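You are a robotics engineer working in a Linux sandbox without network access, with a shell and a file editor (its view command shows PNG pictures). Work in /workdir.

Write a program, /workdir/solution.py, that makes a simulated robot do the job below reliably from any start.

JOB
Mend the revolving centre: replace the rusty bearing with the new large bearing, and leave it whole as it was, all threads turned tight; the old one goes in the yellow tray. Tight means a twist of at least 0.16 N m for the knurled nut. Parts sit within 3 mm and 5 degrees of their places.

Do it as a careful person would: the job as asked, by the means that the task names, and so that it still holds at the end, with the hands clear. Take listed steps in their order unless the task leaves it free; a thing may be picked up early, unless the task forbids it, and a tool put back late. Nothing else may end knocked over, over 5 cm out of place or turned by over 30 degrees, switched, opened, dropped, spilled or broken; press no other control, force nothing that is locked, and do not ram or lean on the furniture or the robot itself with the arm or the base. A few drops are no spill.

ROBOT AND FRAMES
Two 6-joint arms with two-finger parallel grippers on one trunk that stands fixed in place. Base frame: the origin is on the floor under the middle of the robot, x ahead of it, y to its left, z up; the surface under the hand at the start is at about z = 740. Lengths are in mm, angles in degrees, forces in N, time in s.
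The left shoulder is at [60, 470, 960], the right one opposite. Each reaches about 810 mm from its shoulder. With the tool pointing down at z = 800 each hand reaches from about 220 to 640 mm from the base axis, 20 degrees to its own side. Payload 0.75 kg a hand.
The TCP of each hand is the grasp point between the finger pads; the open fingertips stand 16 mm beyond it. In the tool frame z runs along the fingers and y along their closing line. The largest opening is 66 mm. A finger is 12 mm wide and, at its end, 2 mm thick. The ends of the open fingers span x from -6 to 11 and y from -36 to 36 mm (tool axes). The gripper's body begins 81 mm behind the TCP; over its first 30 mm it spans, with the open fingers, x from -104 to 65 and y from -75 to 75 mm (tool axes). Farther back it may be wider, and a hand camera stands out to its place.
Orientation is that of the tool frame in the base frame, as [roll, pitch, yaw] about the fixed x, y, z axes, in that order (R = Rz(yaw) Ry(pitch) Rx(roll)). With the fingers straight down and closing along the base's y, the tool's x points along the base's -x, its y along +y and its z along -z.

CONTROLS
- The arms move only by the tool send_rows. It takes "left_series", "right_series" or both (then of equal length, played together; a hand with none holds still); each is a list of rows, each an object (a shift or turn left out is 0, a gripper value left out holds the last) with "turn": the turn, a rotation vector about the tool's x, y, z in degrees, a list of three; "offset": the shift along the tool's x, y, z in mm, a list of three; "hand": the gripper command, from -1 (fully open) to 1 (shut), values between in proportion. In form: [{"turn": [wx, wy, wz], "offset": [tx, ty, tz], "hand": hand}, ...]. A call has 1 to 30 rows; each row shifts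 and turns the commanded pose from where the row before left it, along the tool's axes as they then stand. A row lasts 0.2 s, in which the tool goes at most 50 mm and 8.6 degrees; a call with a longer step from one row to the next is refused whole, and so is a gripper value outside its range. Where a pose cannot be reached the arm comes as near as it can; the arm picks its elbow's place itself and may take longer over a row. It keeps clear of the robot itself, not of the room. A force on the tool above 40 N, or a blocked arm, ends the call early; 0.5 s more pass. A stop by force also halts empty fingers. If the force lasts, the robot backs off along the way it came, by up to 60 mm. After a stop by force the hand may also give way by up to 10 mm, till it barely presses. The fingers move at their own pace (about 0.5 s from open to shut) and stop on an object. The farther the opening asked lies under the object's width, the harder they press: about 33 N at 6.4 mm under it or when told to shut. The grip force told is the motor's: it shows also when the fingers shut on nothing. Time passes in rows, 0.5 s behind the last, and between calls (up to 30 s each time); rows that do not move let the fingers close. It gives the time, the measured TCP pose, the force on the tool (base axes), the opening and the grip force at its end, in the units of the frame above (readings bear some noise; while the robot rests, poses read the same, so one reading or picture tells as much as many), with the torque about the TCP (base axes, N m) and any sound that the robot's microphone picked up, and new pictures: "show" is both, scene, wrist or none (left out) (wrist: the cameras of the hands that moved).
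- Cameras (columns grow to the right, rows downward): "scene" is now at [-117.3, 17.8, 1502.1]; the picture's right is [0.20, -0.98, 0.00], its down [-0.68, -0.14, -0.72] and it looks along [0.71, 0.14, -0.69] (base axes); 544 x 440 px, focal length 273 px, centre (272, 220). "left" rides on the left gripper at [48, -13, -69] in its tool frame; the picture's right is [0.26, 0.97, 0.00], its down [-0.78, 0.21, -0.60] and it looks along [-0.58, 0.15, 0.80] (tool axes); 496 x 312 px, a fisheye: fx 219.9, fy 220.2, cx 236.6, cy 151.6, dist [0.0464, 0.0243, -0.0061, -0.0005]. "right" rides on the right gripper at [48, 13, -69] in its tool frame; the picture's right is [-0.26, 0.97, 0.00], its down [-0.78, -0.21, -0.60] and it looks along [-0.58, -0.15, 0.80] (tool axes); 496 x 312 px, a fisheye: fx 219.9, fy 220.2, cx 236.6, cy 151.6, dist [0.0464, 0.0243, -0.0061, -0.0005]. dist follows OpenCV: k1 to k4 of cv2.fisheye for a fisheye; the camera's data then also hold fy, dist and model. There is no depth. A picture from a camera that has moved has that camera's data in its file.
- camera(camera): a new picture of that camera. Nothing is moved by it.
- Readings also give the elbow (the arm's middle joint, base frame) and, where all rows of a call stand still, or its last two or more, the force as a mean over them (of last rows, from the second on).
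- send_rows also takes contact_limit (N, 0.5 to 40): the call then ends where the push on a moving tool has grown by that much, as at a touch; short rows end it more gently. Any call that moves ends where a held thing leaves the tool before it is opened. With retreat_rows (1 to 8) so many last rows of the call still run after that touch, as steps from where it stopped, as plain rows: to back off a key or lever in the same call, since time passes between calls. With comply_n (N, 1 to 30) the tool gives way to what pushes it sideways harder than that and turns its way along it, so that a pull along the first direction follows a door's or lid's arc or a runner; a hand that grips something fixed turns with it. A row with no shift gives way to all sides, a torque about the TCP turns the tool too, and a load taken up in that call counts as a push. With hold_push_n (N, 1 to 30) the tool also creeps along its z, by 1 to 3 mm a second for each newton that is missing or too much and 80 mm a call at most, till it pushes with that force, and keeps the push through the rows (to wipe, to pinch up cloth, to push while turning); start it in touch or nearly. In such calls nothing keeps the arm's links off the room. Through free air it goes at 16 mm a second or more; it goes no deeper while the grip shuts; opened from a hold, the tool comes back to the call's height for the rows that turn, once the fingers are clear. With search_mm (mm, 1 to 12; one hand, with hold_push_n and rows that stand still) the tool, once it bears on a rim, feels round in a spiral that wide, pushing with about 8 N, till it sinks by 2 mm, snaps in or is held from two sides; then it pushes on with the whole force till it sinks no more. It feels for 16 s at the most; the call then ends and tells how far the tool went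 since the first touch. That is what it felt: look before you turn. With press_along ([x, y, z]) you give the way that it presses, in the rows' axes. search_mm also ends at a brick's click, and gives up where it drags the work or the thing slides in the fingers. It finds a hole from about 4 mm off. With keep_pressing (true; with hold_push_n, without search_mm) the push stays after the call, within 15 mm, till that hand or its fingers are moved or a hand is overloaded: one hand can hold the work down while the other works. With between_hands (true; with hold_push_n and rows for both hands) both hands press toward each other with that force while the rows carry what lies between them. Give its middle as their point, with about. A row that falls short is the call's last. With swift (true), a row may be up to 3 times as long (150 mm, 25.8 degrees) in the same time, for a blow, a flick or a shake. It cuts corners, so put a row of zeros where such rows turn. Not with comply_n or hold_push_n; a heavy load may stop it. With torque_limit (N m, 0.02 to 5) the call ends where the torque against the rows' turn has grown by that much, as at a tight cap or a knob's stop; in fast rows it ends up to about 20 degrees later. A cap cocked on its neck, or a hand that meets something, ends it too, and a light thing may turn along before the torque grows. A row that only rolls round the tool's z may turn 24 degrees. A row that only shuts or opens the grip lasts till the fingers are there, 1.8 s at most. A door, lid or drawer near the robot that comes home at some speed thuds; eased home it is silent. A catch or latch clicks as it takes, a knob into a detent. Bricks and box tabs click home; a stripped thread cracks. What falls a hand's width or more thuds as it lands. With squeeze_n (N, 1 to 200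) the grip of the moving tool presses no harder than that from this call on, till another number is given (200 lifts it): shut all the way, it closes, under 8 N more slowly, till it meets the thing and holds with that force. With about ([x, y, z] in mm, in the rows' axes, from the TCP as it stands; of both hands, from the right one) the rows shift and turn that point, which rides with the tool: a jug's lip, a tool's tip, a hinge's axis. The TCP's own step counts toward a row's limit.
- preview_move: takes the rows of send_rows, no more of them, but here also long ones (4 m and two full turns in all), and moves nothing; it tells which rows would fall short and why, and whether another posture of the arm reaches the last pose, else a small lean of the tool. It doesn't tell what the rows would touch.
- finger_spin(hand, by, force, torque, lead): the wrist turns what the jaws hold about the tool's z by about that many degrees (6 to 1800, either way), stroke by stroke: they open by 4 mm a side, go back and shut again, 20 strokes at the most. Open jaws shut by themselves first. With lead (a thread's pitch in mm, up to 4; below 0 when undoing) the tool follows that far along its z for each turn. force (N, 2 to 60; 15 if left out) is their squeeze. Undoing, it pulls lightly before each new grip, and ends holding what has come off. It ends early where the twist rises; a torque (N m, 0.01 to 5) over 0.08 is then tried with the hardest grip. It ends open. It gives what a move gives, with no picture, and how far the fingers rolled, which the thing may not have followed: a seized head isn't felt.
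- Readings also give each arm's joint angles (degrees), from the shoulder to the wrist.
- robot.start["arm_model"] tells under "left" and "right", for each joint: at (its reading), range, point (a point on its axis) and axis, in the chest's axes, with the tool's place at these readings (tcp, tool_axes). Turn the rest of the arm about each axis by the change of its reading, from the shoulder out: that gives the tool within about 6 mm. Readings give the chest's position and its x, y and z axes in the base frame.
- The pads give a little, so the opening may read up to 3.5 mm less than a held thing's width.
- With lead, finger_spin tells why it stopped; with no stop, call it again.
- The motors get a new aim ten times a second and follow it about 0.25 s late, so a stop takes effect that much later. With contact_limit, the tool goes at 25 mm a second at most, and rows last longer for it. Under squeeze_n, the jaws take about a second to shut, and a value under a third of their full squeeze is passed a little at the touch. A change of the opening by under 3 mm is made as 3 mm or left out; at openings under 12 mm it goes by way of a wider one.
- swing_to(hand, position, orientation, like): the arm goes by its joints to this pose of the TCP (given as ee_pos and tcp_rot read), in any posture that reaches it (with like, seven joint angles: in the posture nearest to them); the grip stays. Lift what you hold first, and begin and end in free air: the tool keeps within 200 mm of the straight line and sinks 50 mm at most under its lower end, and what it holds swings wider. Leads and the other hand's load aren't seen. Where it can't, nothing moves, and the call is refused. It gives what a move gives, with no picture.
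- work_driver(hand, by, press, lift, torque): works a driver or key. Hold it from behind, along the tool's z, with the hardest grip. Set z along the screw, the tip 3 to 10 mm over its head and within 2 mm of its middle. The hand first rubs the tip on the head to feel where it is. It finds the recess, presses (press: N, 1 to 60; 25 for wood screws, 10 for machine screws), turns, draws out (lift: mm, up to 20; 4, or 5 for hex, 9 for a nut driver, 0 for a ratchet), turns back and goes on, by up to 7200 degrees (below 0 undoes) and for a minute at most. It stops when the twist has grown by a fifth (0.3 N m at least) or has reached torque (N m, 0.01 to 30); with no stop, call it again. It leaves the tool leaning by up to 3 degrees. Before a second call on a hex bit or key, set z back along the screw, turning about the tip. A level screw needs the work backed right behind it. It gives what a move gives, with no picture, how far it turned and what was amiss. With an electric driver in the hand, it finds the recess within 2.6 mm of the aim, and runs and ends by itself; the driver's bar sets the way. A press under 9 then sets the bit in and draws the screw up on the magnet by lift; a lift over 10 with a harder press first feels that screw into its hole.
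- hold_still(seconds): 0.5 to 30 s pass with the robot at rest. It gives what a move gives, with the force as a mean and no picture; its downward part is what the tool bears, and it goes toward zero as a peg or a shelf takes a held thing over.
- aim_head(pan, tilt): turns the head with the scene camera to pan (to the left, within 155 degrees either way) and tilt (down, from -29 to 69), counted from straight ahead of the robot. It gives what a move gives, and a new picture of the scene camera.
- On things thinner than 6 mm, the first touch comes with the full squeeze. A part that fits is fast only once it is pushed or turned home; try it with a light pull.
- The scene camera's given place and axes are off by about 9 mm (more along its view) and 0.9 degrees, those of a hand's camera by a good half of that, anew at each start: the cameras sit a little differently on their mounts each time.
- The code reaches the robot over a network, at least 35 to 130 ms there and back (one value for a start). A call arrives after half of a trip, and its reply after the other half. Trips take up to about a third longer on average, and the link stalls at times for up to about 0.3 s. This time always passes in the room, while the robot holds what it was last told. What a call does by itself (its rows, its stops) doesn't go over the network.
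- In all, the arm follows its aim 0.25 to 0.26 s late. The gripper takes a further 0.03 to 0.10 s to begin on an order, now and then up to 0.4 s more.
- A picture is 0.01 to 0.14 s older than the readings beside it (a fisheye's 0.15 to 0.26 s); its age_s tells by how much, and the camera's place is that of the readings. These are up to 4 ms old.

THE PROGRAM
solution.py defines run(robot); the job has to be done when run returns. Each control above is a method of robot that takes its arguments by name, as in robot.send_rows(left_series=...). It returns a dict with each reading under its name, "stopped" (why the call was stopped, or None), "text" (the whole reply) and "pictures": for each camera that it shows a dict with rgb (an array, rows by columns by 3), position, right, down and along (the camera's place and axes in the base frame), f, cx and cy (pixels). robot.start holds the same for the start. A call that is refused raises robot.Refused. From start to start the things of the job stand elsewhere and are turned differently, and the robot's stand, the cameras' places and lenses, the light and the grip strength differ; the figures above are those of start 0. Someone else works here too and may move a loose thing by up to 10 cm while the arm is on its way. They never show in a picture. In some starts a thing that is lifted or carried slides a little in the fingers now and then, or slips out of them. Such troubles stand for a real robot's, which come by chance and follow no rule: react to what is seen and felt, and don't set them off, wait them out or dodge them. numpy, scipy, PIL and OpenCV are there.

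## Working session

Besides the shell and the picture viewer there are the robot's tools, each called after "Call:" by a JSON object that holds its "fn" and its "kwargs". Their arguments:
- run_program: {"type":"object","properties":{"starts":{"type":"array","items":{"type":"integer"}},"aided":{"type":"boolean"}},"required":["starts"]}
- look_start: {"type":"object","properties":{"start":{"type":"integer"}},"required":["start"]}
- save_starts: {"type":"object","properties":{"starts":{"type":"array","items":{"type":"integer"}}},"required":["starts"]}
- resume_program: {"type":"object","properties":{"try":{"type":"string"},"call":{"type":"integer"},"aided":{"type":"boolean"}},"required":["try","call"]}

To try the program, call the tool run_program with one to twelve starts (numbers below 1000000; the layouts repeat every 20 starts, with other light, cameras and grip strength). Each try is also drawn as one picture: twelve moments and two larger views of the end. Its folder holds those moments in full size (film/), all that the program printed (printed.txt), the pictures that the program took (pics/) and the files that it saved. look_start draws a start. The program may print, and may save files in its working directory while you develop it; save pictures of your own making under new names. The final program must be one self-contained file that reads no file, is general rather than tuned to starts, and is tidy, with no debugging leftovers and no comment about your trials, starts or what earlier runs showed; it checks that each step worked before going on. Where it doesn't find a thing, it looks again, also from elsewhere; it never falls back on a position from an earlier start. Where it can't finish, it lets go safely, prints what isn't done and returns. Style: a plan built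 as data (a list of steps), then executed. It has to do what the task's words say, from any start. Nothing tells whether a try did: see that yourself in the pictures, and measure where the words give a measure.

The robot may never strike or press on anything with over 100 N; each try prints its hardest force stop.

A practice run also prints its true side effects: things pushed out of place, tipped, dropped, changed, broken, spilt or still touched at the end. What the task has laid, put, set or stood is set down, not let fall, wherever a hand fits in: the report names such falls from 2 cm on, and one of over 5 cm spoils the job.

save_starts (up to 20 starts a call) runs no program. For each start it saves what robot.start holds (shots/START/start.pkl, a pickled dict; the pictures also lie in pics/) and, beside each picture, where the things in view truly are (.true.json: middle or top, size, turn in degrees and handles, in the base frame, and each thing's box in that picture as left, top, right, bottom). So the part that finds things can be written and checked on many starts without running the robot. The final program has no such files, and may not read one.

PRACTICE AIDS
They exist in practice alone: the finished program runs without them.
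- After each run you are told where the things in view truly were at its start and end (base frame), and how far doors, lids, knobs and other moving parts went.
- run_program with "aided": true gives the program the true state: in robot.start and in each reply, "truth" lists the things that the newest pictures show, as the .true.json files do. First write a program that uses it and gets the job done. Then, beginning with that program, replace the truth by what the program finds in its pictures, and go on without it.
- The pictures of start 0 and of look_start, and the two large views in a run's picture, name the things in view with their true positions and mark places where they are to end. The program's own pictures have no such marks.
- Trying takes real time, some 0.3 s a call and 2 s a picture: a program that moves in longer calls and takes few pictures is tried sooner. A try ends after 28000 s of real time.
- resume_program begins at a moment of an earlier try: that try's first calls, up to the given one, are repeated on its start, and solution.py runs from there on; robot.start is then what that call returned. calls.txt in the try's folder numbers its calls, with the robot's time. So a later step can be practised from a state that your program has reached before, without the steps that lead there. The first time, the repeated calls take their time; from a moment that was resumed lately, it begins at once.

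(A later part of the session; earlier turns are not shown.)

```bash
cd /workdir; cat dev/core.py
```

```text
import functools
import itertools

import cv2
import numpy as np
from scipy.spatial import ConvexHull
from scipy.spatial.transform import Rotation

UP = np.array([0.0, 0.0, 1.0])


class Trouble(Exception):
    """A step did not work."""


# ---------------------------------------------------------------- geometry

def turn(vector):
    """Rotation matrix of a rotation vector in degrees."""
    return cv2.Rodrigues(np.radians(np.asarray(vector, float)))[0]


def turn_of(matrix):
    return Rotation.from_matrix(matrix).as_rotvec(degrees=True)


def pose(position=(0, 0, 0), axes=None):
    result = np.eye(4)
    result[:3, 3] = position
    if axes is not None:
        result[:3, :3] = axes
    return result


def inverse(frame):
    return pose(-frame[:3, :3].T @ frame[:3, 3], frame[:3, :3].T)


def apply(frame, points):
    return np.asarray(points, float) @ frame[:3, :3].T + frame[:3, 3]


def nudge(step):
    """Frame of a six-vector: shift in mm, then turn in degrees."""
    return pose(step[:3], turn(step[3:6]))


def step_of(frame):
    return np.r_[frame[:3, 3], turn_of(frame[:3, :3])]


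def gap(goal, now):
    """Shift and turn from one pose to another, in the axes they are given in."""
    return np.r_[goal[:3, 3] - now[:3, 3], turn_of(goal[:3, :3] @ now[:3, :3].T)]


def shifted(frame, by):
    return pose(frame[:3, 3] + by, frame[:3, :3])


def slope(function, at, size=1e-3):
    base = function(at)
    return base, np.array([(function(at + size * e) - base) / size for e in np.eye(len(at))]).T


def hand_axes(heading, lean=0.0):
    """Fingers down, the camera looking towards heading, the tips leaning that way."""
    return turn([0, 0, heading]) @ turn([0, -lean, 0]) @ np.diag([-1.0, 1.0, -1.0])


def eased(move, pace):
    """Shares of a move, one a row, that begin and end slowly."""
    count = int(np.ceil(1.3 * max(np.linalg.norm(move[:3]) / pace, np.linalg.norm(move[3:]) / 6.5, 0.1)))
    shares = (np.arange(count) + 1) / count
    return shares - 0.6 * np.sin(2 * np.pi * shares) / (2 * np.pi)


def tilt_of(frame):
    return 90 - elevation(frame[:3, 2])


def elevation(vector):
    return np.degrees(np.arctan2(vector[2], np.hypot(vector[0], vector[1])))


# ---------------------------------------------------------------- pictures

class Picture:
    def __init__(self, data):
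        self.rgb = data["rgb"]
        self.smooth = cv2.GaussianBlur(self.rgb.astype(np.float32), (0, 0), 0.7)
        self.focal = np.array([data["f"], data.get("fy", data["f"])])
        self.centre = np.array([data["cx"], data["cy"]])
        self.dist = data.get("dist")
        self.size = np.array(self.rgb.shape[1::-1])
        axes = np.c_[data["right"], data["down"], data["along"]]
        self.frame = pose(data["position"], Rotation.from_matrix(axes).as_matrix())

    def _stretch(self, angle):
        k, s = self.dist, angle * angle
        return 1 + s * (k[0] + s * (k[1] + s * (k[2] + s * k[3])))

    def project(self, points):
        """Pixels of points given in the camera's frame."""
        if self.dist is None:
            return points[..., :2] / np.maximum(points[..., 2:], 1) * self.focal + self.centre
        off = np.hypot(points[..., 0], points[..., 1]) + 1e-9
        angle = np.minimum(np.arctan2(off, points[..., 2]), 1.6)
        scale = angle * self._stretch(angle) / off
        return points[..., :2] * scale[..., None] * self.focal + self.centre

    def rays(self, pixels):
        flat = (np.asarray(pixels, float) - self.centre) / self.focal
        off = np.hypot(flat[..., 0], flat[..., 1]) + 1e-9
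        angle = np.arctan(off) if self.dist is None else off
        for _ in range(0 if self.dist is None else 10):
            angle = off / self._stretch(angle)
        return np.concatenate([flat * (np.sin(angle) / off)[..., None], np.cos(angle)[..., None]], -1)

    def inside(self, pixels, margin=4):
        framed = np.all((pixels > margin) & (pixels < self.size - 1 - margin), -1)
        if self.dist is None:
            return framed
        return framed & (np.linalg.norm(pixels - self.centre, axis=-1) < 245)

    def sample(self, pixels, image=None):
        x, y = pixels[..., 0].astype(np.float32), pixels[..., 1].astype(np.float32)
        return cv2.remap(self.smooth if image is None else image, x, y, cv2.INTER_LINEAR,
                         borderMode=cv2.BORDER_REPLICATE)


# ---------------------------------------------------------------- edge models

ANY, BLUE, DARK = 0, 1, 2


def segment(start, end, count, kind=ANY):
    """Edge samples as rows of point, direction and kind."""
    start, end = np.array(start, float), np.array(end, float)
    share = ((np.arange(count) + 0.5) / count)[:, None]
    along = np.tile((end - start) / np.linalg.norm(end - start), (count, 1))
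    return np.c_[start + share * (end - start), along, np.full(count, kind)]


def circle(radius, height, count, kind=ANY):
    angle = (np.arange(count) + 0.5) * 2 * np.pi / count
    x, y, zero = np.cos(angle), np.sin(angle), np.zeros(count)
    return np.c_[radius * x, radius * y, zero + height, -y, x, zero, zero + kind]


def limbs(low, high, eye, count):
    """The two outlines of a cylinder or cone between two (radius, height) points."""
    taper = (high[0] - low[0]) / (high[1] - low[1])
    cosine = (low[0] + taper * (eye[2] - low[1])) / (np.hypot(eye[0], eye[1]) + 1e-9)
    if abs(cosine) > 0.95:
        return np.zeros((0, 7))
    edges = []
    for side in (1, -1):
        angle = np.arctan2(eye[1], eye[0]) + side * np.arccos(cosine)
        out = np.array([np.cos(angle), np.sin(angle)])
        edges.append(segment(np.r_[low[0] * out, low[1]], np.r_[high[0] * out, high[1]], count))
    return np.vstack(edges)


class Turned:
    """A body of revolution: its outer profile as (radius, height) from the foot up, and its bore."""

    def __init__(self, profile, bore=0.0, rings=(), outlined=True):
        self.profile = np.array(profile, float)
        self.bore = bore
        self.rings = rings
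        self.outlined = outlined
        self.radius = self.profile[:, 0].max()
        self.height = self.profile[-1, 1]

    def edges(self, eye):
        found = [np.zeros((0, 7))]
        for radius, height in self.rings:
            found.append(circle(radius, height, int(12 + 2.2 * radius)))
        for low, high in zip(self.profile[:-1], self.profile[1:]):
            if self.outlined and high[1] - low[1] > 3:
                found.append(limbs(low, high, eye, int((high[1] - low[1]) / 2.5)))
        return np.vstack(found)

    def hides(self, points, eye, grow):
        levels = self.profile[:, 1] + 1e-6 * np.arange(len(self.profile))
        heights = np.linspace(levels[0] - grow, levels[-1] + grow, int(levels[-1] - levels[0]) + 3)
        radii = np.interp(heights, levels, self.profile[:, 0]) + grow
        ray = eye - points
        rise = np.where(np.abs(ray[:, 2]) < 1e-3, 1e-3, ray[:, 2])
        share = (heights - points[:, 2:]) / rise[:, None]
        off = np.hypot(points[:, :1] + share * ray[:, :1], points[:, 1:2] + share * ray[:, 1:2])
        hit = ((off < radii) & (off > self.bore - grow) & (share > 0) & (share < 1)).any(1)
        share = -(points[:, :2] * ray[:, :2]).sum(1) / ((ray[:, :2] ** 2).sum(1) + 1e-9)
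        near = points + np.clip(share, 0, 1)[:, None] * ray
        wall = np.interp(near[:, 2], heights, radii, left=-1, right=-1)
        return hit | ((np.hypot(near[:, 0], near[:, 1]) < wall) & (share > 0) & (share < 1))


class Plate:
    """The stand's blue plate with its four bolts and its label."""
    HALF = (40.2, 60.2)
    BOLT = (26.2, 46.5)
    TOP = 11.1

    def edges(self, eye):
        found = []
        for out in np.array([[1, 0], [0, 1], [-1, 0], [0, -1]]):
            side = np.array([-out[1], out[0]])
            half, length = np.abs(out) @ self.HALF, np.abs(side) @ self.HALF - 4
            facing = eye[:2] @ out > half
            height = 1.2 if facing else 8.8
            edge = segment(np.r_[out * half - side * length, height],
                           np.r_[out * half + side * length, height], int(0.7 * length), BLUE)
            if out[0] == -1:
                edge = edge[np.abs(np.abs(edge[:, 1]) - 40.5) > 4.5]
                if facing:
                    edge[np.abs(edge[:, 1]) < 40, 2] = 8.3
            found.append(edge)
        angle = np.radians(60 * np.arange(7))
        for bolt in np.array([[1, 1], [1, -1], [-1, 1], [-1, -1]]) * self.BOLT:
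            corners = bolt + 5.78 * np.c_[np.cos(angle), np.sin(angle)]
            for a, b in zip(corners[:-1], corners[1:]):
                middle = (a + b) / 2
                height = self.TOP if (eye[:2] - middle) @ (middle - bolt) > 0 else 14.4
                found.append(segment(np.r_[b, height], np.r_[a, height], 3, BLUE))
        return np.vstack(found)

    def hides(self, points, eye, grow):
        return np.zeros(len(points), bool)


class Fingers:
    """Both fingers at one opening, in the tool's frame."""
    TIP = 16.0
    BLADE = ConvexHull([(-1.2, 0, 16), (8.6, 0, 16), (8.6, 2.2, 16), (-1.2, 2.2, 16), (-29, 7.5, -60),
                        (20, 5.6, -40), (20, 27, -40), (-29, 27, -60), (15, 8, -64)]).equations
    KNUCKLE = ConvexHull([(x, y, z) for y in (6, 36) for x, z in
                          ((20, -39), (26.5, -45), (28, -51), (25, -58), (25, -81), (-20, -81))]).equations

    def __init__(self, opening):
        self.half = opening / 2

    def edges(self, eye):
        found = []
        for side in (1, -1):
            for start, end, count in (((7.5, 0, 16), (0, 0, 16), 10),
                                      ((-1.85, 0.23, 14), (-19.2, 5, -34), 36),
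                                      ((13.73, 13.5, -10), (8.95, 3.1, 14), 24)):
                ends = (np.array([start, end]) + [0, self.half, 0]) * [1, side, 1]
                found.append(segment(*ends[::side], count, DARK))
        return np.vstack(found)

    def hides(self, points, eye, grow):
        hit = np.zeros(len(points), bool)
        for side in (1, -1):
            start = points * [1, side, 1] - [0, self.half, 0]
            ray = eye * [1, side, 1] - [0, self.half, 0] - start
            for faces in (self.BLADE, self.KNUCKLE):
                outside = start @ faces[:, :3].T + faces[:, 3] - grow
                closing = ray @ faces[:, :3].T
                share = -outside / np.where(np.abs(closing) < 1e-9, 1e-9, closing)
                enter = np.maximum(np.where(closing < 0, share, 0).max(1), 0)
                hit |= enter < np.minimum(np.where(closing >= 0, share, 1).min(1), 1)
        return hit


# ---------------------------------------------------------------- fitting models to a picture

class Fit:
    """Moves a group of bodies as one until their edges lie on those of a picture.

    bodies are (shape, frame in the group); screens are (shape, frame in the camera) that hide them.
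    """

    def __init__(self, picture, bodies, screens=()):
        self.picture, self.bodies, self.screens = picture, bodies, screens

    def visible(self, frame):
        eye = inverse(frame)[:3, 3]
        found = []
        for shape, place in self.bodies:
            edges = shape.edges(apply(inverse(place), eye))
            if isinstance(shape, Turned):
                edges = edges[~shape.hides(edges[:, :3], apply(inverse(place), eye), -0.35)]
            edges[:, :3], edges[:, 3:6] = apply(place, edges[:, :3]), edges[:, 3:6] @ place[:3, :3].T
            for other, spot in self.bodies:
                if other is not shape and len(edges):
                    back = inverse(spot)
                    grow = 1.2 if isinstance(shape, Plate) else -0.2
                    edges = edges[~other.hides(apply(back, edges[:, :3]), apply(back, eye), grow)]
            found.append(edges)
        edges = np.vstack(found)
        points = apply(frame, edges[:, :3])
        seen = self.picture.inside(self.picture.project(points))
        for shape, place in self.screens:
            back = inverse(place)
            seen &= ~shape.hides(apply(back, points), back[:3, 3], 1.0)
        return edges[seen]

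    def pixels(self, frame, edges):
        spots = self.picture.project(apply(frame, edges[:, :3]))
        along = self.picture.project(apply(frame, edges[:, :3] + 0.3 * edges[:, 3:6])) - spots
        along /= np.linalg.norm(along, axis=1)[:, None] + 1e-9
        return spots, along

    def contrast(self, spots, along, kinds, reach):
        """Edge strength across each sample, by half pixels."""
        across = along[:, ::-1] * [-1, 1]
        steps = np.arange(-reach - 1.5, reach + 1.6, 0.5)
        line = spots[:, None] + steps[None, :, None] * across[:, None]
        colour = sum(self.picture.sample(line + side * along[:, None]) for side in (-1, 0, 1)) / 3
        change = (colour[:, 4:] + colour[:, 3:-1] - colour[:, 1:-3] - colour[:, :-4]) / 3
        strength = np.select([kinds[:, None] == BLUE, kinds[:, None] == DARK],
                             [change[..., 0] - change[..., 2], change.mean(2)],
                             0.6 * np.linalg.norm(change, axis=2))
        return steps[2:-2], np.maximum(strength, 0), across

    def match(self, frame, edges, reach):
        spots, along = self.pixels(frame, edges)
        steps, strength, across = self.contrast(spots, along, edges[:, 6], reach)
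        middle = strength[:, 1:-1]
        peak = (middle >= strength[:, :-2]) & (middle > strength[:, 2:])
        merit = peak * np.sqrt(middle) * np.exp(-0.5 * (steps[1:-1] / (0.7 * reach)) ** 2)
        rows, best = np.arange(len(edges)), merit.argmax(1) + 1
        a, b, c = (strength[rows, best + k] for k in (-1, 0, 1))
        offset = steps[best] + 0.25 * np.clip((a - c) / np.minimum(a - 2 * b + c, -1e-6), -1, 1)
        weight = np.clip((b - 1.5) / 6, 0, 1) * (merit.max(1) > 0)
        return spots + offset[:, None] * across, across, weight

    def refine(self, prior, spread, step, reaches):
        """Step from the prior pose, its information, and the weight and share of matched samples."""
        stiffness = np.linalg.inv(spread)
        for reach in reaches:
            edges = self.visible(prior @ nudge(step))
            if len(edges) < 12:
                return step, np.zeros((6, 6)), 0.0, 0.0
            targets, across, weight = self.match(prior @ nudge(step), edges, reach)

            def miss(x):
                spots = self.picture.project(apply(prior @ nudge(x), edges[:, :3]))
                return ((spots - targets) * across).sum(1)

            error, jacobian = slope(miss, step)
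            for _ in range(4):
                trust = weight / (1 + (error / (0.25 * reach + 0.2)) ** 2) ** 2 / max(1, reach / 3) ** 2
                information = jacobian.T @ (jacobian * trust[:, None])
                change = np.linalg.solve(information + stiffness,
                                         jacobian.T @ (trust * error) + stiffness @ step)
                step, error = step - change, error - jacobian @ change
< truncated lines 351-447 >
...seen_from = self.joints.copy()
        self.roll_sign = np.sign(self.axes[5] @ self.tool[:3, 2])
        self.wrist = apply(inverse(self.tool), self.points[4])
        links = np.diff(self.points[[1, 2, 4]], axis=0)
        self.length = np.linalg.norm(links, axis=1).sum()
        self.lowest = elevation(links[0]) - (self.limits[1, 1] - 2 - self.home[1])

    def expect(self, stand):
        """Begins to learn anew, from a rough frame of the stand."""
        self.stand, self.state, self.calibrated = stand, np.zeros(24), False
        self.spread = spread_of(16, 16, 7, 0.7, 0.7, 4, 1, 0.7, 0.7, 3, 3, 3, 6, 4, 5, 0.4, 0.4, 0.4, *[1] * 6)
        self.spread[LOCAL, LOCAL] = LOCAL_SPREAD

    # kinematics

    def nominal(self, joints, jacobian=False):
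        frame, axes, points = np.eye(4), [], []
        for axis, point, angle in zip(self.axes, self.points, joints - self.home):
            axes.append(frame[:3, :3] @ axis)
            points.append(frame[:3, :3] @ point + frame[:3, 3])
            rotation = turn(axis * angle)
            frame = frame @ pose(point - rotation @ point, rotation)
        frame = frame @ self.tool
        if not jacobian:
            return frame
        axes = np.array(axes)
        return frame, np.vstack([np.radians(np.cross(axes, frame[:3, 3] - points).T), axes.T])

    def actual(self, joints, state=None):
        state = self.state if state is None else state
        frame = self.nominal(joints + state[ZERO])
        return inverse(self.stand @ nudge(state[STAND])) @ frame @ nudge(state[LOCAL])

    def camera_in_tool(self, state=None):
        return nudge((self.state if state is None else state)[MOUNT]) @ self.mount

    def camera(self, state=None):
        return self.actual(self.joints, state) @ self.camera_in_tool(state)

    @property
    def where(self):
        return self.actual(self.joints)

    def solve_nominal(self, goal, joints):
        for _ in range(40):
            frame, jacobian = self.nominal(joints, True)
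            error = gap(goal, frame)
            if np.abs(error).max() < 0.005:
                return joints
            change = np.linalg.solve(jacobian.T @ jacobian + 1e-5 * np.eye(6), jacobian.T @ error)
            joints = joints + change * min(1, 15 / np.abs(change).max())
        return None

    def solve(self, goal, joints=None):
        """Joint readings at which the tool is truly at goal, or None."""
        joints = self.joints if joints is None else joints
        frame = self.stand @ nudge(self.state[STAND]) @ goal @ inverse(nudge(self.state[LOCAL]))
        joints = self.solve_nominal(frame, joints + self.state[ZERO])
        return None if joints is None else joints - self.state[ZERO]

    @property
    def shoulder(self):
        return apply(inverse(self.stand @ nudge(self.state[STAND])), self.points[1])

    @property
    def pivot(self):
        """The point of the tool that matters: the foot of what it holds, else the pads."""
        return self.hold[:3, 3] if self.held else np.array([0.0, 0.0, 10.0])

    def distance(self, place):
        return np.linalg.norm(place[:2] - self.shoulder[:2])

    def outward(self, place):
        way = place[:2] - self.shoulder[:2]
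        return np.degrees(np.arctan2(way[1], way[0]))

    def stretch(self, goal):
        """The wrist's distance from the shoulder, and the most that elbow and shoulder allow."""
        way = apply(goal, self.wrist) - self.shoulder
        return np.linalg.norm(way), self.length * np.cos(np.radians(max(7, self.lowest - elevation(way))))

    def reaches(self, goal, spare):
        stretch, reach = self.stretch(goal)
        return stretch < reach - spare

    def lean_in(self, goal, about=None):
        """The goal, leant about a point towards the shoulder just as far as the arm's reach needs."""
        about = apply(goal, self.pivot) if about is None else about
        for _ in range(4):
            stretch, reach = self.stretch(goal)
            if stretch < reach + 0.05:
                break
            hand, arm = apply(goal, self.wrist) - about, self.shoulder - about
            near, far = np.linalg.norm(hand), np.linalg.norm(arm)
            wanted = np.arccos(np.clip((near ** 2 + far ** 2 - reach ** 2) / (2 * near * far), -1, 1))
            axis = np.cross(hand, arm)
            size = np.linalg.norm(axis) + 1e-9
            rotation = turn(axis / size * np.degrees(np.arctan2(size, hand @ arm) - wanted))
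            goal = pose(about - rotation @ about, rotation) @ goal
        return goal

    def posture(self, goal):
        """Joint readings within their ranges for a goal that may lie far off."""
        goal = self.lean_in(goal)
        guess = np.array([self.outward(apply(goal, self.wrist)) * self.axes[0, 2], 30, 60, 0, 80, 0])
        rolled = self.actual(guess)[:3, :3].T @ goal[:3, 1]
        guess[5] = self.roll_sign * np.degrees(np.arctan2(-rolled[0], rolled[1]))
        joints = self.solve(goal, guess)
        if joints is None or np.any(joints < self.limits[:, 0]) or np.any(joints > self.limits[:, 1]):
            raise Trouble("a pose is out of reach")
        return joints

    def at_ease(self, goal):
        """Whether the goal leaves every joint some play."""
        try:
            joints = self.posture(goal)
        except Trouble:
            return False
        return bool(np.all((joints > self.limits[:, 0] + PLAY[:, 0]) & (joints < self.limits[:, 1] - PLAY[:, 1])))

    # readings

    def read(self, reply):
        side = self.side
        joints = np.array(reply[side + "_joint angles"])[JOINTS]
        axes = Rotation.from_euler("xyz", reply[side + "_tcp_rot"], degrees=True).as_matrix()
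        frame, jacobian = self.nominal(joints, True)
        weight = np.array([8.0, 8, 8, 15, 15, 15])
        error, jacobian = gap(pose(reply[side + "_ee_pos"], axes), frame) * weight, jacobian * weight[:, None]
        self.joints = joints + np.linalg.solve(jacobian.T @ jacobian + 900 * np.eye(6), jacobian.T @ error)
        self.opening = reply[side + "_opening"]
        self.force = np.array(reply.get(side + "_mean force", reply[side + "_ft_force"]))
        self.moment = np.array(reply[side + "_moment"])
        self.reply = reply
        return reply

    def rows(self, series, **options):
        reply = self.robot.send_rows(**{self.side + "_series": series}, **options)
        if "out of reach" in reply["text"]:
            reply["stopped"] = "a row fell short"
        return self.read(reply)

    def picture(self):
        self.rows([{}])
        return Picture(self.robot.camera(camera=self.side)["pictures"][self.side])

    # learning from pictures

    def drift(self):
        """Lets the local rest fade with the way gone since the last picture."""
        way = np.linalg.norm((self.joints - self.seen_from) * [1, 1, 1, 1, 1, 0.4])
        self.seen_from = self.joints.copy()
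        keep = np.exp(-way / 25 - 0.03)
        self.state[LOCAL] *= keep
        self.spread[LOCAL] *= keep
        self.spread[:, LOCAL] *= keep
        self.spread[LOCAL, LOCAL] += LOCAL_SPREAD * (1 - keep ** 2)

    def learn(self, predict, picture, bodies, screens, least):
        """Fits bodies whose pose in the camera follows from the state, and updates the state."""
        prior = predict(self.state)
        _, jacobian = slope(lambda state: step_of(inverse(prior) @ predict(state)), self.state)
        spread = jacobian @ self.spread @ jacobian.T + spread_of(0.1, 0.1, 0.1, 0.03, 0.03, 0.03)
        fit = Fit(picture, bodies, screens)
        found = fit.solve(prior, spread, 6 if np.trace(spread[:3, :3]) > 9 else 0)
        if found.share < least:
            found = fit.solve(prior, 4 * spread, 6)
            self.spread[LOCAL, LOCAL] *= 4 if found.share >= least else 1
        found.good = found.share >= least and found.weight > 20
        FITS.append((fit, found))  #D
        if not found.good:
            return found
        noise = np.linalg.inv(0.5 * found.information + 1e-4 * np.eye(6))
        measured = found.step + np.linalg.solve(found.information + 1e-4 * np.eye(6),
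                                                np.linalg.solve(spread, found.step))
        noise += spread_of(0.1, 0.1, 0.1, 0.03, 0.03, 0.03)
        state = self.state
        for _ in range(3):
            expected, jacobian = slope(lambda x: step_of(inverse(prior) @ predict(x)), state)
            gain = self.spread @ jacobian.T @ np.linalg.inv(jacobian @ self.spread @ jacobian.T + noise)
            state = self.state + gain @ (measured - expected - jacobian @ (self.state - state))
        self.state = state
        self.spread = self.spread - gain @ jacobian @ self.spread
        self.spread = (self.spread + self.spread.T) / 2
        return found

    def unturn_stand(self):
        """Takes the turn about the spindle out of the stand's frame, and returns it."""
        angle = self.state[STAND][5]
        self.state[STAND][3:] = turn_of(turn(self.state[STAND][3:]) @ turn([0, 0, -angle]))
        return angle

    def finger_screen(self):
        return Fingers(self.opening), inverse(self.camera_in_tool())

    # moving

    def lead(self, joints):
        """How far the aim lies from the joints when their friction is at ease."""
        if not self.held or not self.held.weight:
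            return self.sag
        lever = np.degrees(self.nominal(joints, True)[1][2]) / 1000
        return self.sag + self.held.weight * lever / STIFFNESS

    def row(self, step):
        """The row for a step, rounded as the robot rounds it, so that the commanded pose stays known."""
        step = np.r_[step[:3].round(1), step[3:].round(2)]
        self.command = self.command @ nudge(step)
        return {"offset": step[:3].tolist(), "turn": step[3:].tolist()}

    def send(self, aims, **options):
        series, reach = [], 3 if options.get("swift") else 1
        for aim in aims:
            origin = self.command
            move = step_of(inverse(origin) @ self.nominal(aim))
            parts = int(max(np.linalg.norm(move[:3]) / 48, np.linalg.norm(move[3:]) / 8.4) / reach) + 1
            series += [self.row(step_of(inverse(self.command) @ origin @ nudge(move * part / parts)))
                       for part in range(1, parts + 1)]
            self.aim = aim
        for first in range(0, len(series), 30):
            if self.rows(series[first:first + 30], **options)["stopped"]:
                self.forget_aim()
                return False
        return True

    def forget_aim(self):
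        """After a stop the commanded pose is the measured one."""
        self.aim = self.joints + self.lead(self.joints)
        self.command = self.nominal(self.aim)
        self.aim_known = False
        say('    STOP', self.reply["stopped"], self.force.round(0))  #D

    def joints_at(self, poses):
        path = [self.joints]
        for goal in poses:
            path.append(self.solve(self.lean_in(goal), path[-1]))
            if path[-1] is None:
                raise Trouble("a pose is out of reach")
        return np.array(path[1:])

    def line(self, start, goal, pace):
        """Poses along a straight line."""
        move = gap(goal, start)
        return [pose(start[:3, 3] + share * move[:3], turn(share * move[3:]) @ start[:3, :3])
                for share in eased(move, pace)]

    def arc(self, start, goal, pace):
        """Poses along the way on which all joints turn evenly."""
        first, last = self.posture(start), self.posture(goal)
        move = np.r_[gap(goal, start)[:3], np.abs(last - first).max(), 0, 0]
        return [self.actual(first + share * (last - first)) for share in eased(move, pace)]

    def follow(self, poses, shake=0.0, **options):
        """Goes through the poses, one a row, leading each joint by its sag and sliding friction."""
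        path = self.joints_at(poses)
        heading = np.tanh(np.diff(np.vstack([self.joints, path]), axis=0) / 0.05)
        wave = np.cos(np.pi / 2 * np.arange(len(path)))[:, None]
        extra = shake * wave * SHAKE + (0.4 if shake else 0.7) * heading * BAND
        aims = [joints + self.lead(joints) + more for joints, more in zip(path, extra)]
        return self.send(aims + [aims[-1], path[-1] + self.lead(path[-1])], **options)

    def move(self, goal, pace=25.0, **options):
        return self.follow(self.line(self.where, goal, pace), **options)

    def settle(self, goal, within=0.8, upright=1.2):
        """Comes to rest at goal from a run-up in which every joint slides one way, against a known friction."""
        joints = self.joints_at([goal])[0]
        frame, jacobian = self.nominal(joints, True)
        lever = jacobian[:3] + np.radians(np.cross(jacobian[3:].T, frame[:3, :3] @ self.pivot)).T
        run_up = np.r_[RUN_UP, np.linalg.solve(lever[:, 2:5], 6 * UP - lever[:, :2] @ RUN_UP), 0]
        friction = np.sign(run_up) * BAND
        for attempt in range(6):
            aim = joints + self.lead(joints)
            if not self.send([aim + share * run_up + friction for share in (0.2, 0.6, 1, 1)]
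                             + [aim + share * run_up - friction for share in (0.9, 0.6, 0.3, 0)]):
                raise Trouble(f"the arm was stopped: {self.reply['stopped']}")
            self.sag = self.sag + np.clip(joints - self.joints, -0.7, 0.7) * (0.5 if attempt else 0.7)
            left = apply(goal, self.pivot) - apply(self.where, self.pivot)
            if np.hypot(*left[:2]) < within + 0.1 * attempt and abs(left[2]) < upright:
                break
        say('    settle', left, attempt + 1)  #D

    def ease(self):
        """Takes the push or pull off the tool."""
        self.send([self.joints + self.lead(self.joints)])

    def swing(self, goal):
        """Goes by the joints, after which the commanded pose is known exactly."""
        aim = self.posture(goal)
        aim = aim + self.lead(aim)
        frame = self.nominal(aim)
        position, angles = frame[:3, 3].round(1), Rotation.from_matrix(frame[:3, :3]).as_euler("xyz", True).round(1)
        self.read(self.robot.swing_to(hand=self.side, position=position.tolist(), orientation=angles.tolist(),
                                      like=np.insert(aim, 2, 0).tolist()))
        self.command = pose(position, Rotation.from_euler("xyz", angles, True).as_matrix())
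        self.aim, self.aim_known = aim, True

    def roll(self, angle, pace=24.0, **options):
        """Turns the last joint alone, clockwise as seen from behind the tool."""
        count = max(1, int(np.ceil(abs(angle) / pace)))
        reply = self.rows([self.row(np.array([0, 0, 0, 0, 0, angle / count])) for _ in range(count)], **options)
        self.aim = self.aim + [0, 0, 0, 0, 0, angle * self.roll_sign]
        if reply["stopped"]:
            self.forget_aim()
        return reply

    def open_to(self, width):
        self.span = width
        self.rows([{"hand": float(np.clip(1 - width / 33.3, -1, 1))}])

    def shut(self, **options):
        self.rows([{"hand": 1.0}], **options)
```

```bash
cd /workdir; sed -n 348,450p dev/core.py
```

```text
                change = np.linalg.solve(information + stiffness,
                                         jacobian.T @ (trust * error) + stiffness @ step)
                step, error = step - change, error - jacobian @ change
        close = np.exp(-0.5 * (error / 0.8) ** 2)
        return step, information, float((close * weight).sum()), float((close * np.sqrt(weight)).mean())

    def solve(self, prior, spread, tries=0):
        """Best fit from the prior and from further guesses scattered over its spread."""
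        edges = self.visible(prior)
        if len(edges) < 12:
            return Found(prior, np.zeros(6), np.zeros((6, 6)), 0.0, 0.0)
        guesses = [np.zeros(6)]
        if tries:
            guesses += self.scatter(prior, spread, edges, tries)
        results = [self.refine(prior, spread, guess, (6, 4, 3)) for guess in guesses]
        stiffness = np.linalg.inv(spread)
        step = max(results, key=lambda r: r[2] - 0.5 * r[0] @ stiffness @ r[0])[0]
        return Found(prior, *self.refine(prior, spread, step, (2.5, 2)))

    def scatter(self, prior, spread, edges, keep):
        """The steps out of many random ones whose edges lie best on the blurred picture's."""
        edges = edges[::len(edges) // 150 + 1]
        spots, along = self.pixels(prior, edges)
        across = along[:, ::-1] * [-1, 1]
        _, jacobian = slope(lambda x: self.picture.project(apply(prior @ nudge(x), edges[:, :3])).ravel(),
                            np.zeros(6))
        random = np.random.default_rng(0)
        root = np.linalg.cholesky(spread)
        steps = random.normal(size=(4000, 6)) @ root.T * 1.2
        for blur, shrink in ((2.5, 0.25), (1.5, 0.08), (1.0, 0)):
            image = cv2.GaussianBlur(self.picture.smooth, (0, 0), blur)
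            moved = spots + (steps @ jacobian.T).reshape(len(steps), -1, 2)
            change = (self.picture.sample(moved + blur * across, image)
                      - self.picture.sample(moved - blur * across, image))
            strength = np.select([edges[:, 6] == BLUE, edges[:, 6] == DARK],
                                 [change[..., 0] - change[..., 2], change.mean(2)],
                                 0.4 * np.linalg.norm(change, axis=2))
            order = np.argsort(-np.clip(strength, -25, 25).mean(1))
            if shrink:
                steps = np.repeat(steps[order[:40]], 50, 0)
                steps += random.normal(size=steps.shape) @ root.T * shrink
        chosen = []
        for index in order:
            if all(np.abs(jacobian @ (steps[index] - other)).max() > 3 for other in chosen):
                chosen.append(steps[index])
            if len(chosen) == keep:
                break
        return chosen


class Found:
    def __init__(self, prior, step, information, weight, share):
        self.frame = prior @ nudge(step)
        self.step, self.information, self.weight, self.share = step, information, weight, share


def spread_of(*sigmas):
    return np.diag(np.square(np.array(sigmas, float)))


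# ---------------------------------------------------------------- one arm

JOINTS = [0, 1, 3, 4, 5, 6]
STAND, ZERO, MOUNT, LOCAL = slice(0, 6), slice(6, 12), slice(12, 18), slice(18, 24)
STIFFNESS = np.array([7.0, 5.6, 3.7, 3.0, 3.0, 1.0])
BAND = np.array([0.35, 0.75, 0.55, 0.15, 0.25, 0.4])
SHAKE = np.array([0.35, 0.75, 0.6, 0.25, -0.45, 0.0])
RUN_UP = np.array([1.2, -2.8])
PLAY = np.array([[5, 5], [1.5, 1.5], [19, 5], [100, 100], [32, 12], [8, 8]])
LOCAL_SPREAD = spread_of(0.4, 0.4, 0.6, 0.12, 0.12, 0.15)


class Arm:
    """Moves one arm to true poses in the stand's frame.

    A Kalman filter learns from pictures where the stand is, the joints' zero errors, the camera's
    mount and a small local rest. The joints' sag and friction are learnt from the readings.
    """

    def __init__(self, robot, side, stand):
        self.robot, self.side = robot, side
        start = robot.start
        model = start["arm_model"][side]
        chest = np.array(start["chest position"])
        self.home = np.array(model["at"])[JOINTS]
        self.limits = np.array(model["range"])[JOINTS]
        self.limits[4, 0] = 0  # the wrist never passes through its straight posture
        self.points = np.array(model["point"])[JOINTS] + chest
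        self.axes = np.array(model["axis"])[JOINTS]
        self.axes /= np.linalg.norm(self.axes, axis=1)[:, None]
        self.tool = pose(model["tcp"] + chest, Rotation.from_matrix(np.array(model["tool_axes"]).T).as_matrix())
        self.read(start)
        self.mount = inverse(self.nominal(self.joints)) @ Picture(start["pictures"][side]).frame
        self.expect(stand)
        self.sag = np.array([0.0, -1.1, -0.6, 0.0, 0.0, 0.0])
        self.held, self.hold, self.lean, self.span = None, None, 0, 66.0
        self.aim_known = False
        self.aim = self.joints.copy()
        self.command = self.nominal(self.aim)
        self.seen_from = self.joints.copy()
        self.roll_sign = np.sign(self.axes[5] @ self.tool[:3, 2])
        self.wrist = apply(inverse(self.tool), self.points[4])
        links = np.diff(self.points[[1, 2, 4]], axis=0)
```

```bash
cd /workdir; cat dev/bench.py
```

```text
# ---------------------------------------------------------------- colours seen from above

# Colours relative to the table's: log of red over blue, of green over both, and of brightness.
TABLE = (0.0, 0.0, 0.0)
STEEL = (-0.27, -0.05, 0.12)
SHINE = (-0.12, -0.09, 0.18)
BRASS = (0.75, 0.23, 0.03)
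BLACK = (-0.26, -0.06, -0.8)
RUST = (0.39, -0.07, -0.52)
DARK_SEAL = (-0.05, -0.07, -0.78)
RED_SEAL = (0.43, -0.31, -0.13)
BLUE_SEAL = (-1.0, -0.09, -0.18)
BLUE_PAINT = (-0.74, -0.02, -0.55)
HOLE = (-0.08, 0.0, -1.12)
WIDE_BRASS_HOLE = (0.45, 0.08, -1.15)
NARROW_BRASS_HOLE = (0.97, 0.25, -1.15)
COLOUR_SPREAD = (0.33, 0.17, 0.55)


class PlanView:
    """A square of a level plane as a picture shows it, in colours relative to the table's."""

    def __init__(self, picture, camera, middle, half, level, cell, screens=()):
        self.cell = cell
        self.grid = np.asarray(middle[:2]) + self.offsets(half)
        points = apply(inverse(camera), np.dstack([self.grid, np.full(self.grid.shape[:2], level)]))
        pixels = picture.project(points)
        self.seen = picture.inside(pixels) & (points[..., 2] > 0)
        for shape, place in screens:
            back = inverse(place)
            hidden = shape.hides(apply(back, points[::3, ::3].reshape(-1, 3)), back[:3, 3], 2.0)
            hidden = hidden.reshape(points[::3, ::3].shape[:2]).astype(np.uint8)
            self.seen &= cv2.resize(hidden, self.seen.shape, interpolation=cv2.INTER_NEAREST) == 0
        red, green, blue = np.log(np.moveaxis(picture.sample(pixels), -1, 0) + 8)
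        self.tone = np.dstack([red - blue, green - (red + blue) / 2, (red + green + blue) / 3])
        table = self.seen & (np.abs(self.tone - [0.3, 0.055, 4.5]) < [0.3, 0.05, 0.7]).all(-1)
        if table.any():
            self.tone -= np.median(self.tone[table], 0)
        self.tone[..., 2] = np.maximum(self.tone[..., 2], -1.2)

    def offsets(self, half):
        steps = self.cell * np.arange(-int(half / self.cell), int(half / self.cell) + 1)
        return np.dstack(np.meshgrid(steps, steps, indexing="ij"))

    def unlike(self, colour):
        off = (((self.tone - colour) / COLOUR_SPREAD) ** 2).sum(-1)
        return np.where(self.seen, off / (1 + off), 0.6).astype(np.float32)

    def wooden(self):
        return self.unlike(TABLE) < 0.3

    def yellow(self):
        return (self.tone[..., 0] > 0.35) & (self.tone[..., 1] > 0.12)

    def within(self, reach, place):
        return np.linalg.norm(self.grid - place, axis=-1) < reach

    def misfit(self, patches):
        """For each cell, how badly a pattern of (mask, colour) patches fits there, from 0 to 1."""
        return sum(cv2.filter2D(self.unlike(colour), -1, mask / mask.sum(), borderType=cv2.BORDER_REPLICATE)
                   for mask, colour in patches) / len(patches)

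    def best(self, misfit):
        index = np.unravel_index(misfit.argmin(), misfit.shape)
        return float(misfit[index]), self.grid[index]

    def rings(self, paint):
        """Misfit of concentric (from, to, colour) rings."""
        off = np.linalg.norm(self.offsets(paint[-1][1]), axis=-1)
        return self.misfit([((off >= low) & (off <= high), colour) for low, high, colour in paint])

    def middle_misfit(self, paint):
        """Misfit of what shows of concentric rings round the middle."""
        off = np.linalg.norm(self.grid - self.grid.mean((0, 1)), axis=-1)
        cells = [self.unlike(colour)[self.seen & (off >= low) & (off <= high)] for low, high, colour in paint]
        return np.r_[0.6, np.concatenate(cells)].mean()

    def plate(self, angles):
        """Misfit and frame of the blue plate with bare table round it, turned by one of the angles."""
        results = []
        for angle in angles:
            x, y = np.moveaxis(self.offsets(100) @ turn([0, 0, angle])[:2, :2], -1, 0)
            out = np.maximum(np.abs(x) - Plate.HALF[0], np.abs(y) - Plate.HALF[1])
            patches = [(out < 0, BLUE_PAINT), ((out > 0) & (out < 14), TABLE)]
            results.append((*self.best(self.misfit(patches)), angle))
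        misfit, place, angle = min(results, key=lambda result: result[0])
        return misfit, level_frame(place, 0, angle)

    def blob(self, mask):
        """The places of the largest connected piece of a mask."""
        count, labels = cv2.connectedComponents((mask & self.seen).astype(np.uint8))
        if count < 2:
            return np.zeros((0, 2))
        return self.grid[labels == 1 + np.bincount(labels.ravel())[1:].argmax()]

    def tray(self):
        """Frame of the yellow tray if all of it shows, else None."""
        places = self.blob(self.yellow())
        if len(places) * self.cell ** 2 < 7000:
            return None
        middle, size, angle = cv2.minAreaRect(places.astype(np.float32))
        if np.abs(np.sort(size) - np.sort(2 * TRAY_HALF)).max() > 22:
            return None
        return level_frame(middle, 0, angle + 90 * (size[1] > size[0]))

    def leaflet(self):
        """Frame at the middle of the leaflet's foot with x pointing behind it, or None."""
        places = self.blob((self.tone[..., 0] < -0.06) & (self.tone[..., 2] > 0.1))
        if len(places) * self.cell ** 2 < 10000:
            return None
        feet = []
        for angle in range(-44, 45, 2):
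            local = places @ turn([0, 0, angle])[:2, :2]
            front = np.sort(local[:, 0])[10]
            along = local[local[:, 0] < front + 16, 1]
            feet.append((len(along), angle, [front, (along.min() + along.max()) / 2, 0]))
        _, angle, foot = max(feet)
        return level_frame(turn([0, 0, angle]) @ foot, 0, angle)


def level_frame(place, height, heading=0.0):
    return pose([place[0], place[1], height], turn([0, 0, heading]))


# ---------------------------------------------------------------- the things of the job

class Part:
    """A ring of the centre.

    seat is the height of its foot on the spindle, entry a height just over its first close fit,
    tips the height of the fingertips over its foot, paint the colours of its top,
    and crisp the least share of its edges that shows in a picture.
    """

    def __init__(self, name, profile, bore, rings, seat, entry, tips, paint, weight=0.0, crisp=0.45):
        self.name, self.seat, self.entry, self.tips = name, seat, entry, tips
        self.weight, self.crisp = weight, crisp
        self.shape = Turned(profile, bore, rings)
        self.outline = Turned(profile, outlined=False)
        self.radius, self.height = self.shape.radius, self.shape.height
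        self.paint = paint + [(self.radius + 3, self.radius + 9, TABLE)]
        self.top = [ring for ring in paint if bore < ring[0] < profile[-1][0]]
        self.patch = [(0, 7, self.top[0][2])]
        self.waist = np.mean([height for radius, height in profile if radius == self.radius])
        self.reversible = profile[0][0] == profile[-1][0]

    def resting(self, tilt):
        """Its frame when it rests over the origin, its axis tilted towards x."""
        axes = turn([0, tilt, 0])
        centre = np.abs(axes[2]) @ [self.radius, 0, self.height / 2]
        return pose(centre * UP, axes) @ pose(-self.height / 2 * UP)


def bearing(name, radius, height, bore, seal, seat, colours):
    radii = (bore, *seal, radius)
    rings = [(r, height) for r in radii] + [(bore, 0.3), (radius, 0.3)]
    paint = [(0, bore - 1.5, HOLE)] + [(a + 0.4, b - 0.4, c) for a, b, c in zip(radii, radii[1:], colours)]
    return Part(name, [(radius, 0), (radius, height)], bore, rings, seat, 125, 1, paint)


RUSTY = bearing("rusty bearing", 17.5, 10, 8.6, (11.4, 15.1), 68, (RUST, DARK_SEAL, RUST))
LARGE = bearing("large bearing", 17.5, 10, 8.6, (11.4, 15.1), 68, (SHINE, RED_SEAL, SHINE))
SMALL = bearing("small bearing", 16, 9, 7.6, (10.1, 13.9), 92.6, (STEEL, BLUE_SEAL, STEEL))
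SPACER = Part("brass spacer", [(11.5, 0), (11.5, 15)], 7.6, [(11.5, 0.3), (11.5, 15), (7.6, 15), (7.6, 0.3)],
              seat=77.8, entry=125, tips=3.5, paint=[(0, 6.5, WIDE_BRASS_HOLE), (8.2, 11, BRASS), (12.5, 14, TABLE)])
CONE = Part("cone head", [(27.1, 0), (27.1, 25.8), (14.3, 48)], 10.5,
            [(27.1, 0), (27.1, 25.8), (14.3, 48), (10.5, 48)], seat=65, entry=107, tips=10,
            paint=[(0, 6, HOLE), (6, 9.5, HOLE), (11, 14, STEEL), (16, 22, TABLE)], weight=4.3, crisp=0.3)
COLLAR = Part("flanged collar", [(10, 0), (10, 12), (13.5, 12), (13.5, 22)], 7.6,
              [(7.6, 0), (10, 0.3), (13.5, 12), (13.5, 22), (7.6, 22)],
              seat=101.5, entry=125, tips=14, paint=[(0, 6.5, HOLE), (8.2, 10.5, BLACK), (10.5, 13, BLACK)])
NUT = Part("knurled nut", [(13.85, 0), (13.85, 14)], 5.2, [(13.85, 0.5), (13.85, 14), (5.2, 14)],
           seat=123.5, entry=141, tips=2, paint=[(0, 4.2, NARROW_BRASS_HOLE), (5.8, 8, BRASS), (11, 13.2, BRASS)])

BEARINGS = (RUSTY, LARGE, SMALL)

SPINDLE_TOP, THREAD_START = 138.0, 133.0
SPINDLE = Turned([(20, 11), (20, 46), (12, 46), (12, 68), (8.5, 68), (8.5, 92), (7.5, 93), (7.5, 119),
                  (5, 121), (5, SPINDLE_TOP)], outlined=False)
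TRAY_HALF, TRAY_FLOOR, TRAY_RIM = np.array([65.0, 50.0]), 4.0, 25.0
TABLE_HEIGHT = 740.0
TRUNK_FRONT, TRUNK_TOP = 168.0, 95.0


class Bench:
    """What stands where, in a frame with the base's axes on the table under the spindle.

    stack holds the heights of the parts on the spindle, places the spots of those on the table.
    """

    def __init__(self, picture):
        camera = shifted(picture.frame, -TABLE_HEIGHT * UP)
        misfit, plate = PlanView(picture, camera, (480, 0), 420, 9, 4).plate(range(-90, 90, 10))
        if misfit > 0.4:
            raise Trouble("the stand is not in sight")
        self.scores = [misfit]  #D
        angles = turn_of(plate[:3, :3])[2] + np.arange(-8, 9, 2)
        plate = PlanView(picture, camera, plate[:2, 3], 120, 9, 2).plate(angles)[1]
        self.frame = pose(plate[:3, 3] + TABLE_HEIGHT * UP)
        self.plate = pose(axes=plate[:3, :3])
        self.tray = self.overview(picture, 18, 3).tray()
        if self.tray is None:
            raise Trouble("the tray is not in sight")
        view = self.overview(picture, 0, 4)
        self.leaflet = view.leaflet()
        bare = cv2.medianBlur((view.unlike(TABLE) < 0.5).astype(np.uint8), 3)
        self.grid, self.tone = view.grid, view.tone
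        self.room = view.cell * cv2.distanceTransform(np.pad(bare, 1), cv2.DIST_L2, 5)[1:-1, 1:-1]
        self.stack = {part: part.seat for part in (RUSTY, SPACER, SMALL, CONE, COLLAR, NUT)}
        self.places = {}
        redness = cv2.GaussianBlur(view.tone[..., 1], (0, 0), 1.5)
        aside = (cv2.dilate(self.room, np.ones((25, 25))) < 20) | (self.heights(self.grid, 5) > 0)
        self.places[LARGE] = view.best(redness + aside)[1]
        self.scores += [view.best(redness + aside)[0], view.best(redness + aside + (np.linalg.norm(self.grid - self.places[LARGE], axis=-1) < 40))[0]]  #D

    def overview(self, picture, level, cell):
        return PlanView(picture, inverse(self.frame) @ picture.frame, [420, 0] - self.frame[:2, 3], 480, level, cell)

    def changes(self, picture, lost):
        """Places where a picture from the head differs from the first, those that no other part explains first."""
        view, eye = self.overview(picture, 0, 4), picture.frame[:3, 3] - self.frame[:3, 3]
        change = np.linalg.norm((view.tone - self.tone) / COLOUR_SPREAD, axis=-1) * view.seen
        change = cv2.GaussianBlur(change, (0, 0), 1.5)
        peaks = (change == cv2.dilate(change, np.ones((11, 11)))) & (change > 0.3)
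        peaks &= self.heights(self.grid, 0, self.places) < 30
        points = np.c_[self.grid[peaks], np.zeros(peaks.sum())]
        known = [(CONE.outline, height * UP) for height in (65, 95)]
        known += [(part.outline, np.r_[place, 0]) for part, place in self.places.items() if part is not lost]
        explained = np.any([shape.hides(points - spot, eye - spot, 6) for shape, spot in known], 0)
        say('    changes', *[(p[:2], round(c, 2), e) for p, c, e in zip(points, change[peaks].tolist(), explained.tolist())])  #D
        return points[np.lexsort((-change[peaks], explained)), :2]

    def heights(self, places, margin, skip=()):
        """Height of what stands within margin of each of the places."""
        def local(frame):
            return np.moveaxis((places - frame[:2, 3]) @ frame[:2, :2], -1, 0)

        def box(frame, half):
            x, y = np.abs(local(frame))
            return (x < half[0] + margin) & (y < half[1] + margin)

        off = np.linalg.norm(places, axis=-1) - margin
        bolts = np.linalg.norm(np.moveaxis(np.abs(local(self.plate)), 0, -1) - Plate.BOLT, axis=-1) - margin
        found = [Plate.TOP * box(self.plate, Plate.HALF), 15.0 * (bolts < 7), 68.0 * (off < 20),
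                 SPINDLE_TOP * (off < 8), TRUNK_TOP * (places[..., 0] + self.frame[0, 3] < TRUNK_FRONT + margin)]
        found += [(foot + part.height) * (off < part.radius) for part, foot in self.stack.items()]
        found += [part.height * (np.linalg.norm(places - place, axis=-1) < part.radius + margin)
                  for part, place in self.places.items() if part not in skip]
        if "tray" not in skip:
            inside = box(self.tray, TRAY_HALF - 6 - 2 * margin)
            found.append(np.where(inside, TRAY_FLOOR, TRAY_RIM) * box(self.tray, TRAY_HALF))
        if self.leaflet is not None:
            behind, along = local(self.leaflet)
            found.append(np.clip(1.8 * (behind + margin + 8), 0, 270) * (np.abs(along) < 225 + margin))
        return np.max(found, 0)

    def clears(self, points, margin, skip=()):
        heights = self.heights(points[..., :2], margin, skip)
        return bool(np.all((heights == 0) | (points[..., 2] > heights + margin / 2)))

    def block(self, place):
        """Notes that something unknown stands at a place."""
        self.room = np.minimum(self.room, np.linalg.norm(self.grid - place, axis=-1) - 20)

    def free_places(self, part, shoulder):
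        """Bare spots with room for the part and the fingers, first those between stand and shoulder."""
        places = self.grid[::4, ::4][self.room[::4, ::4] > part.radius + 30]
        places = places[self.heights(places, part.radius + 38, [part]) == 0]
        places = places[np.linalg.norm(places, axis=1) > 125]
        return places[np.argsort(np.linalg.norm(places - 0.2 * shoulder[:2], axis=1))]
```

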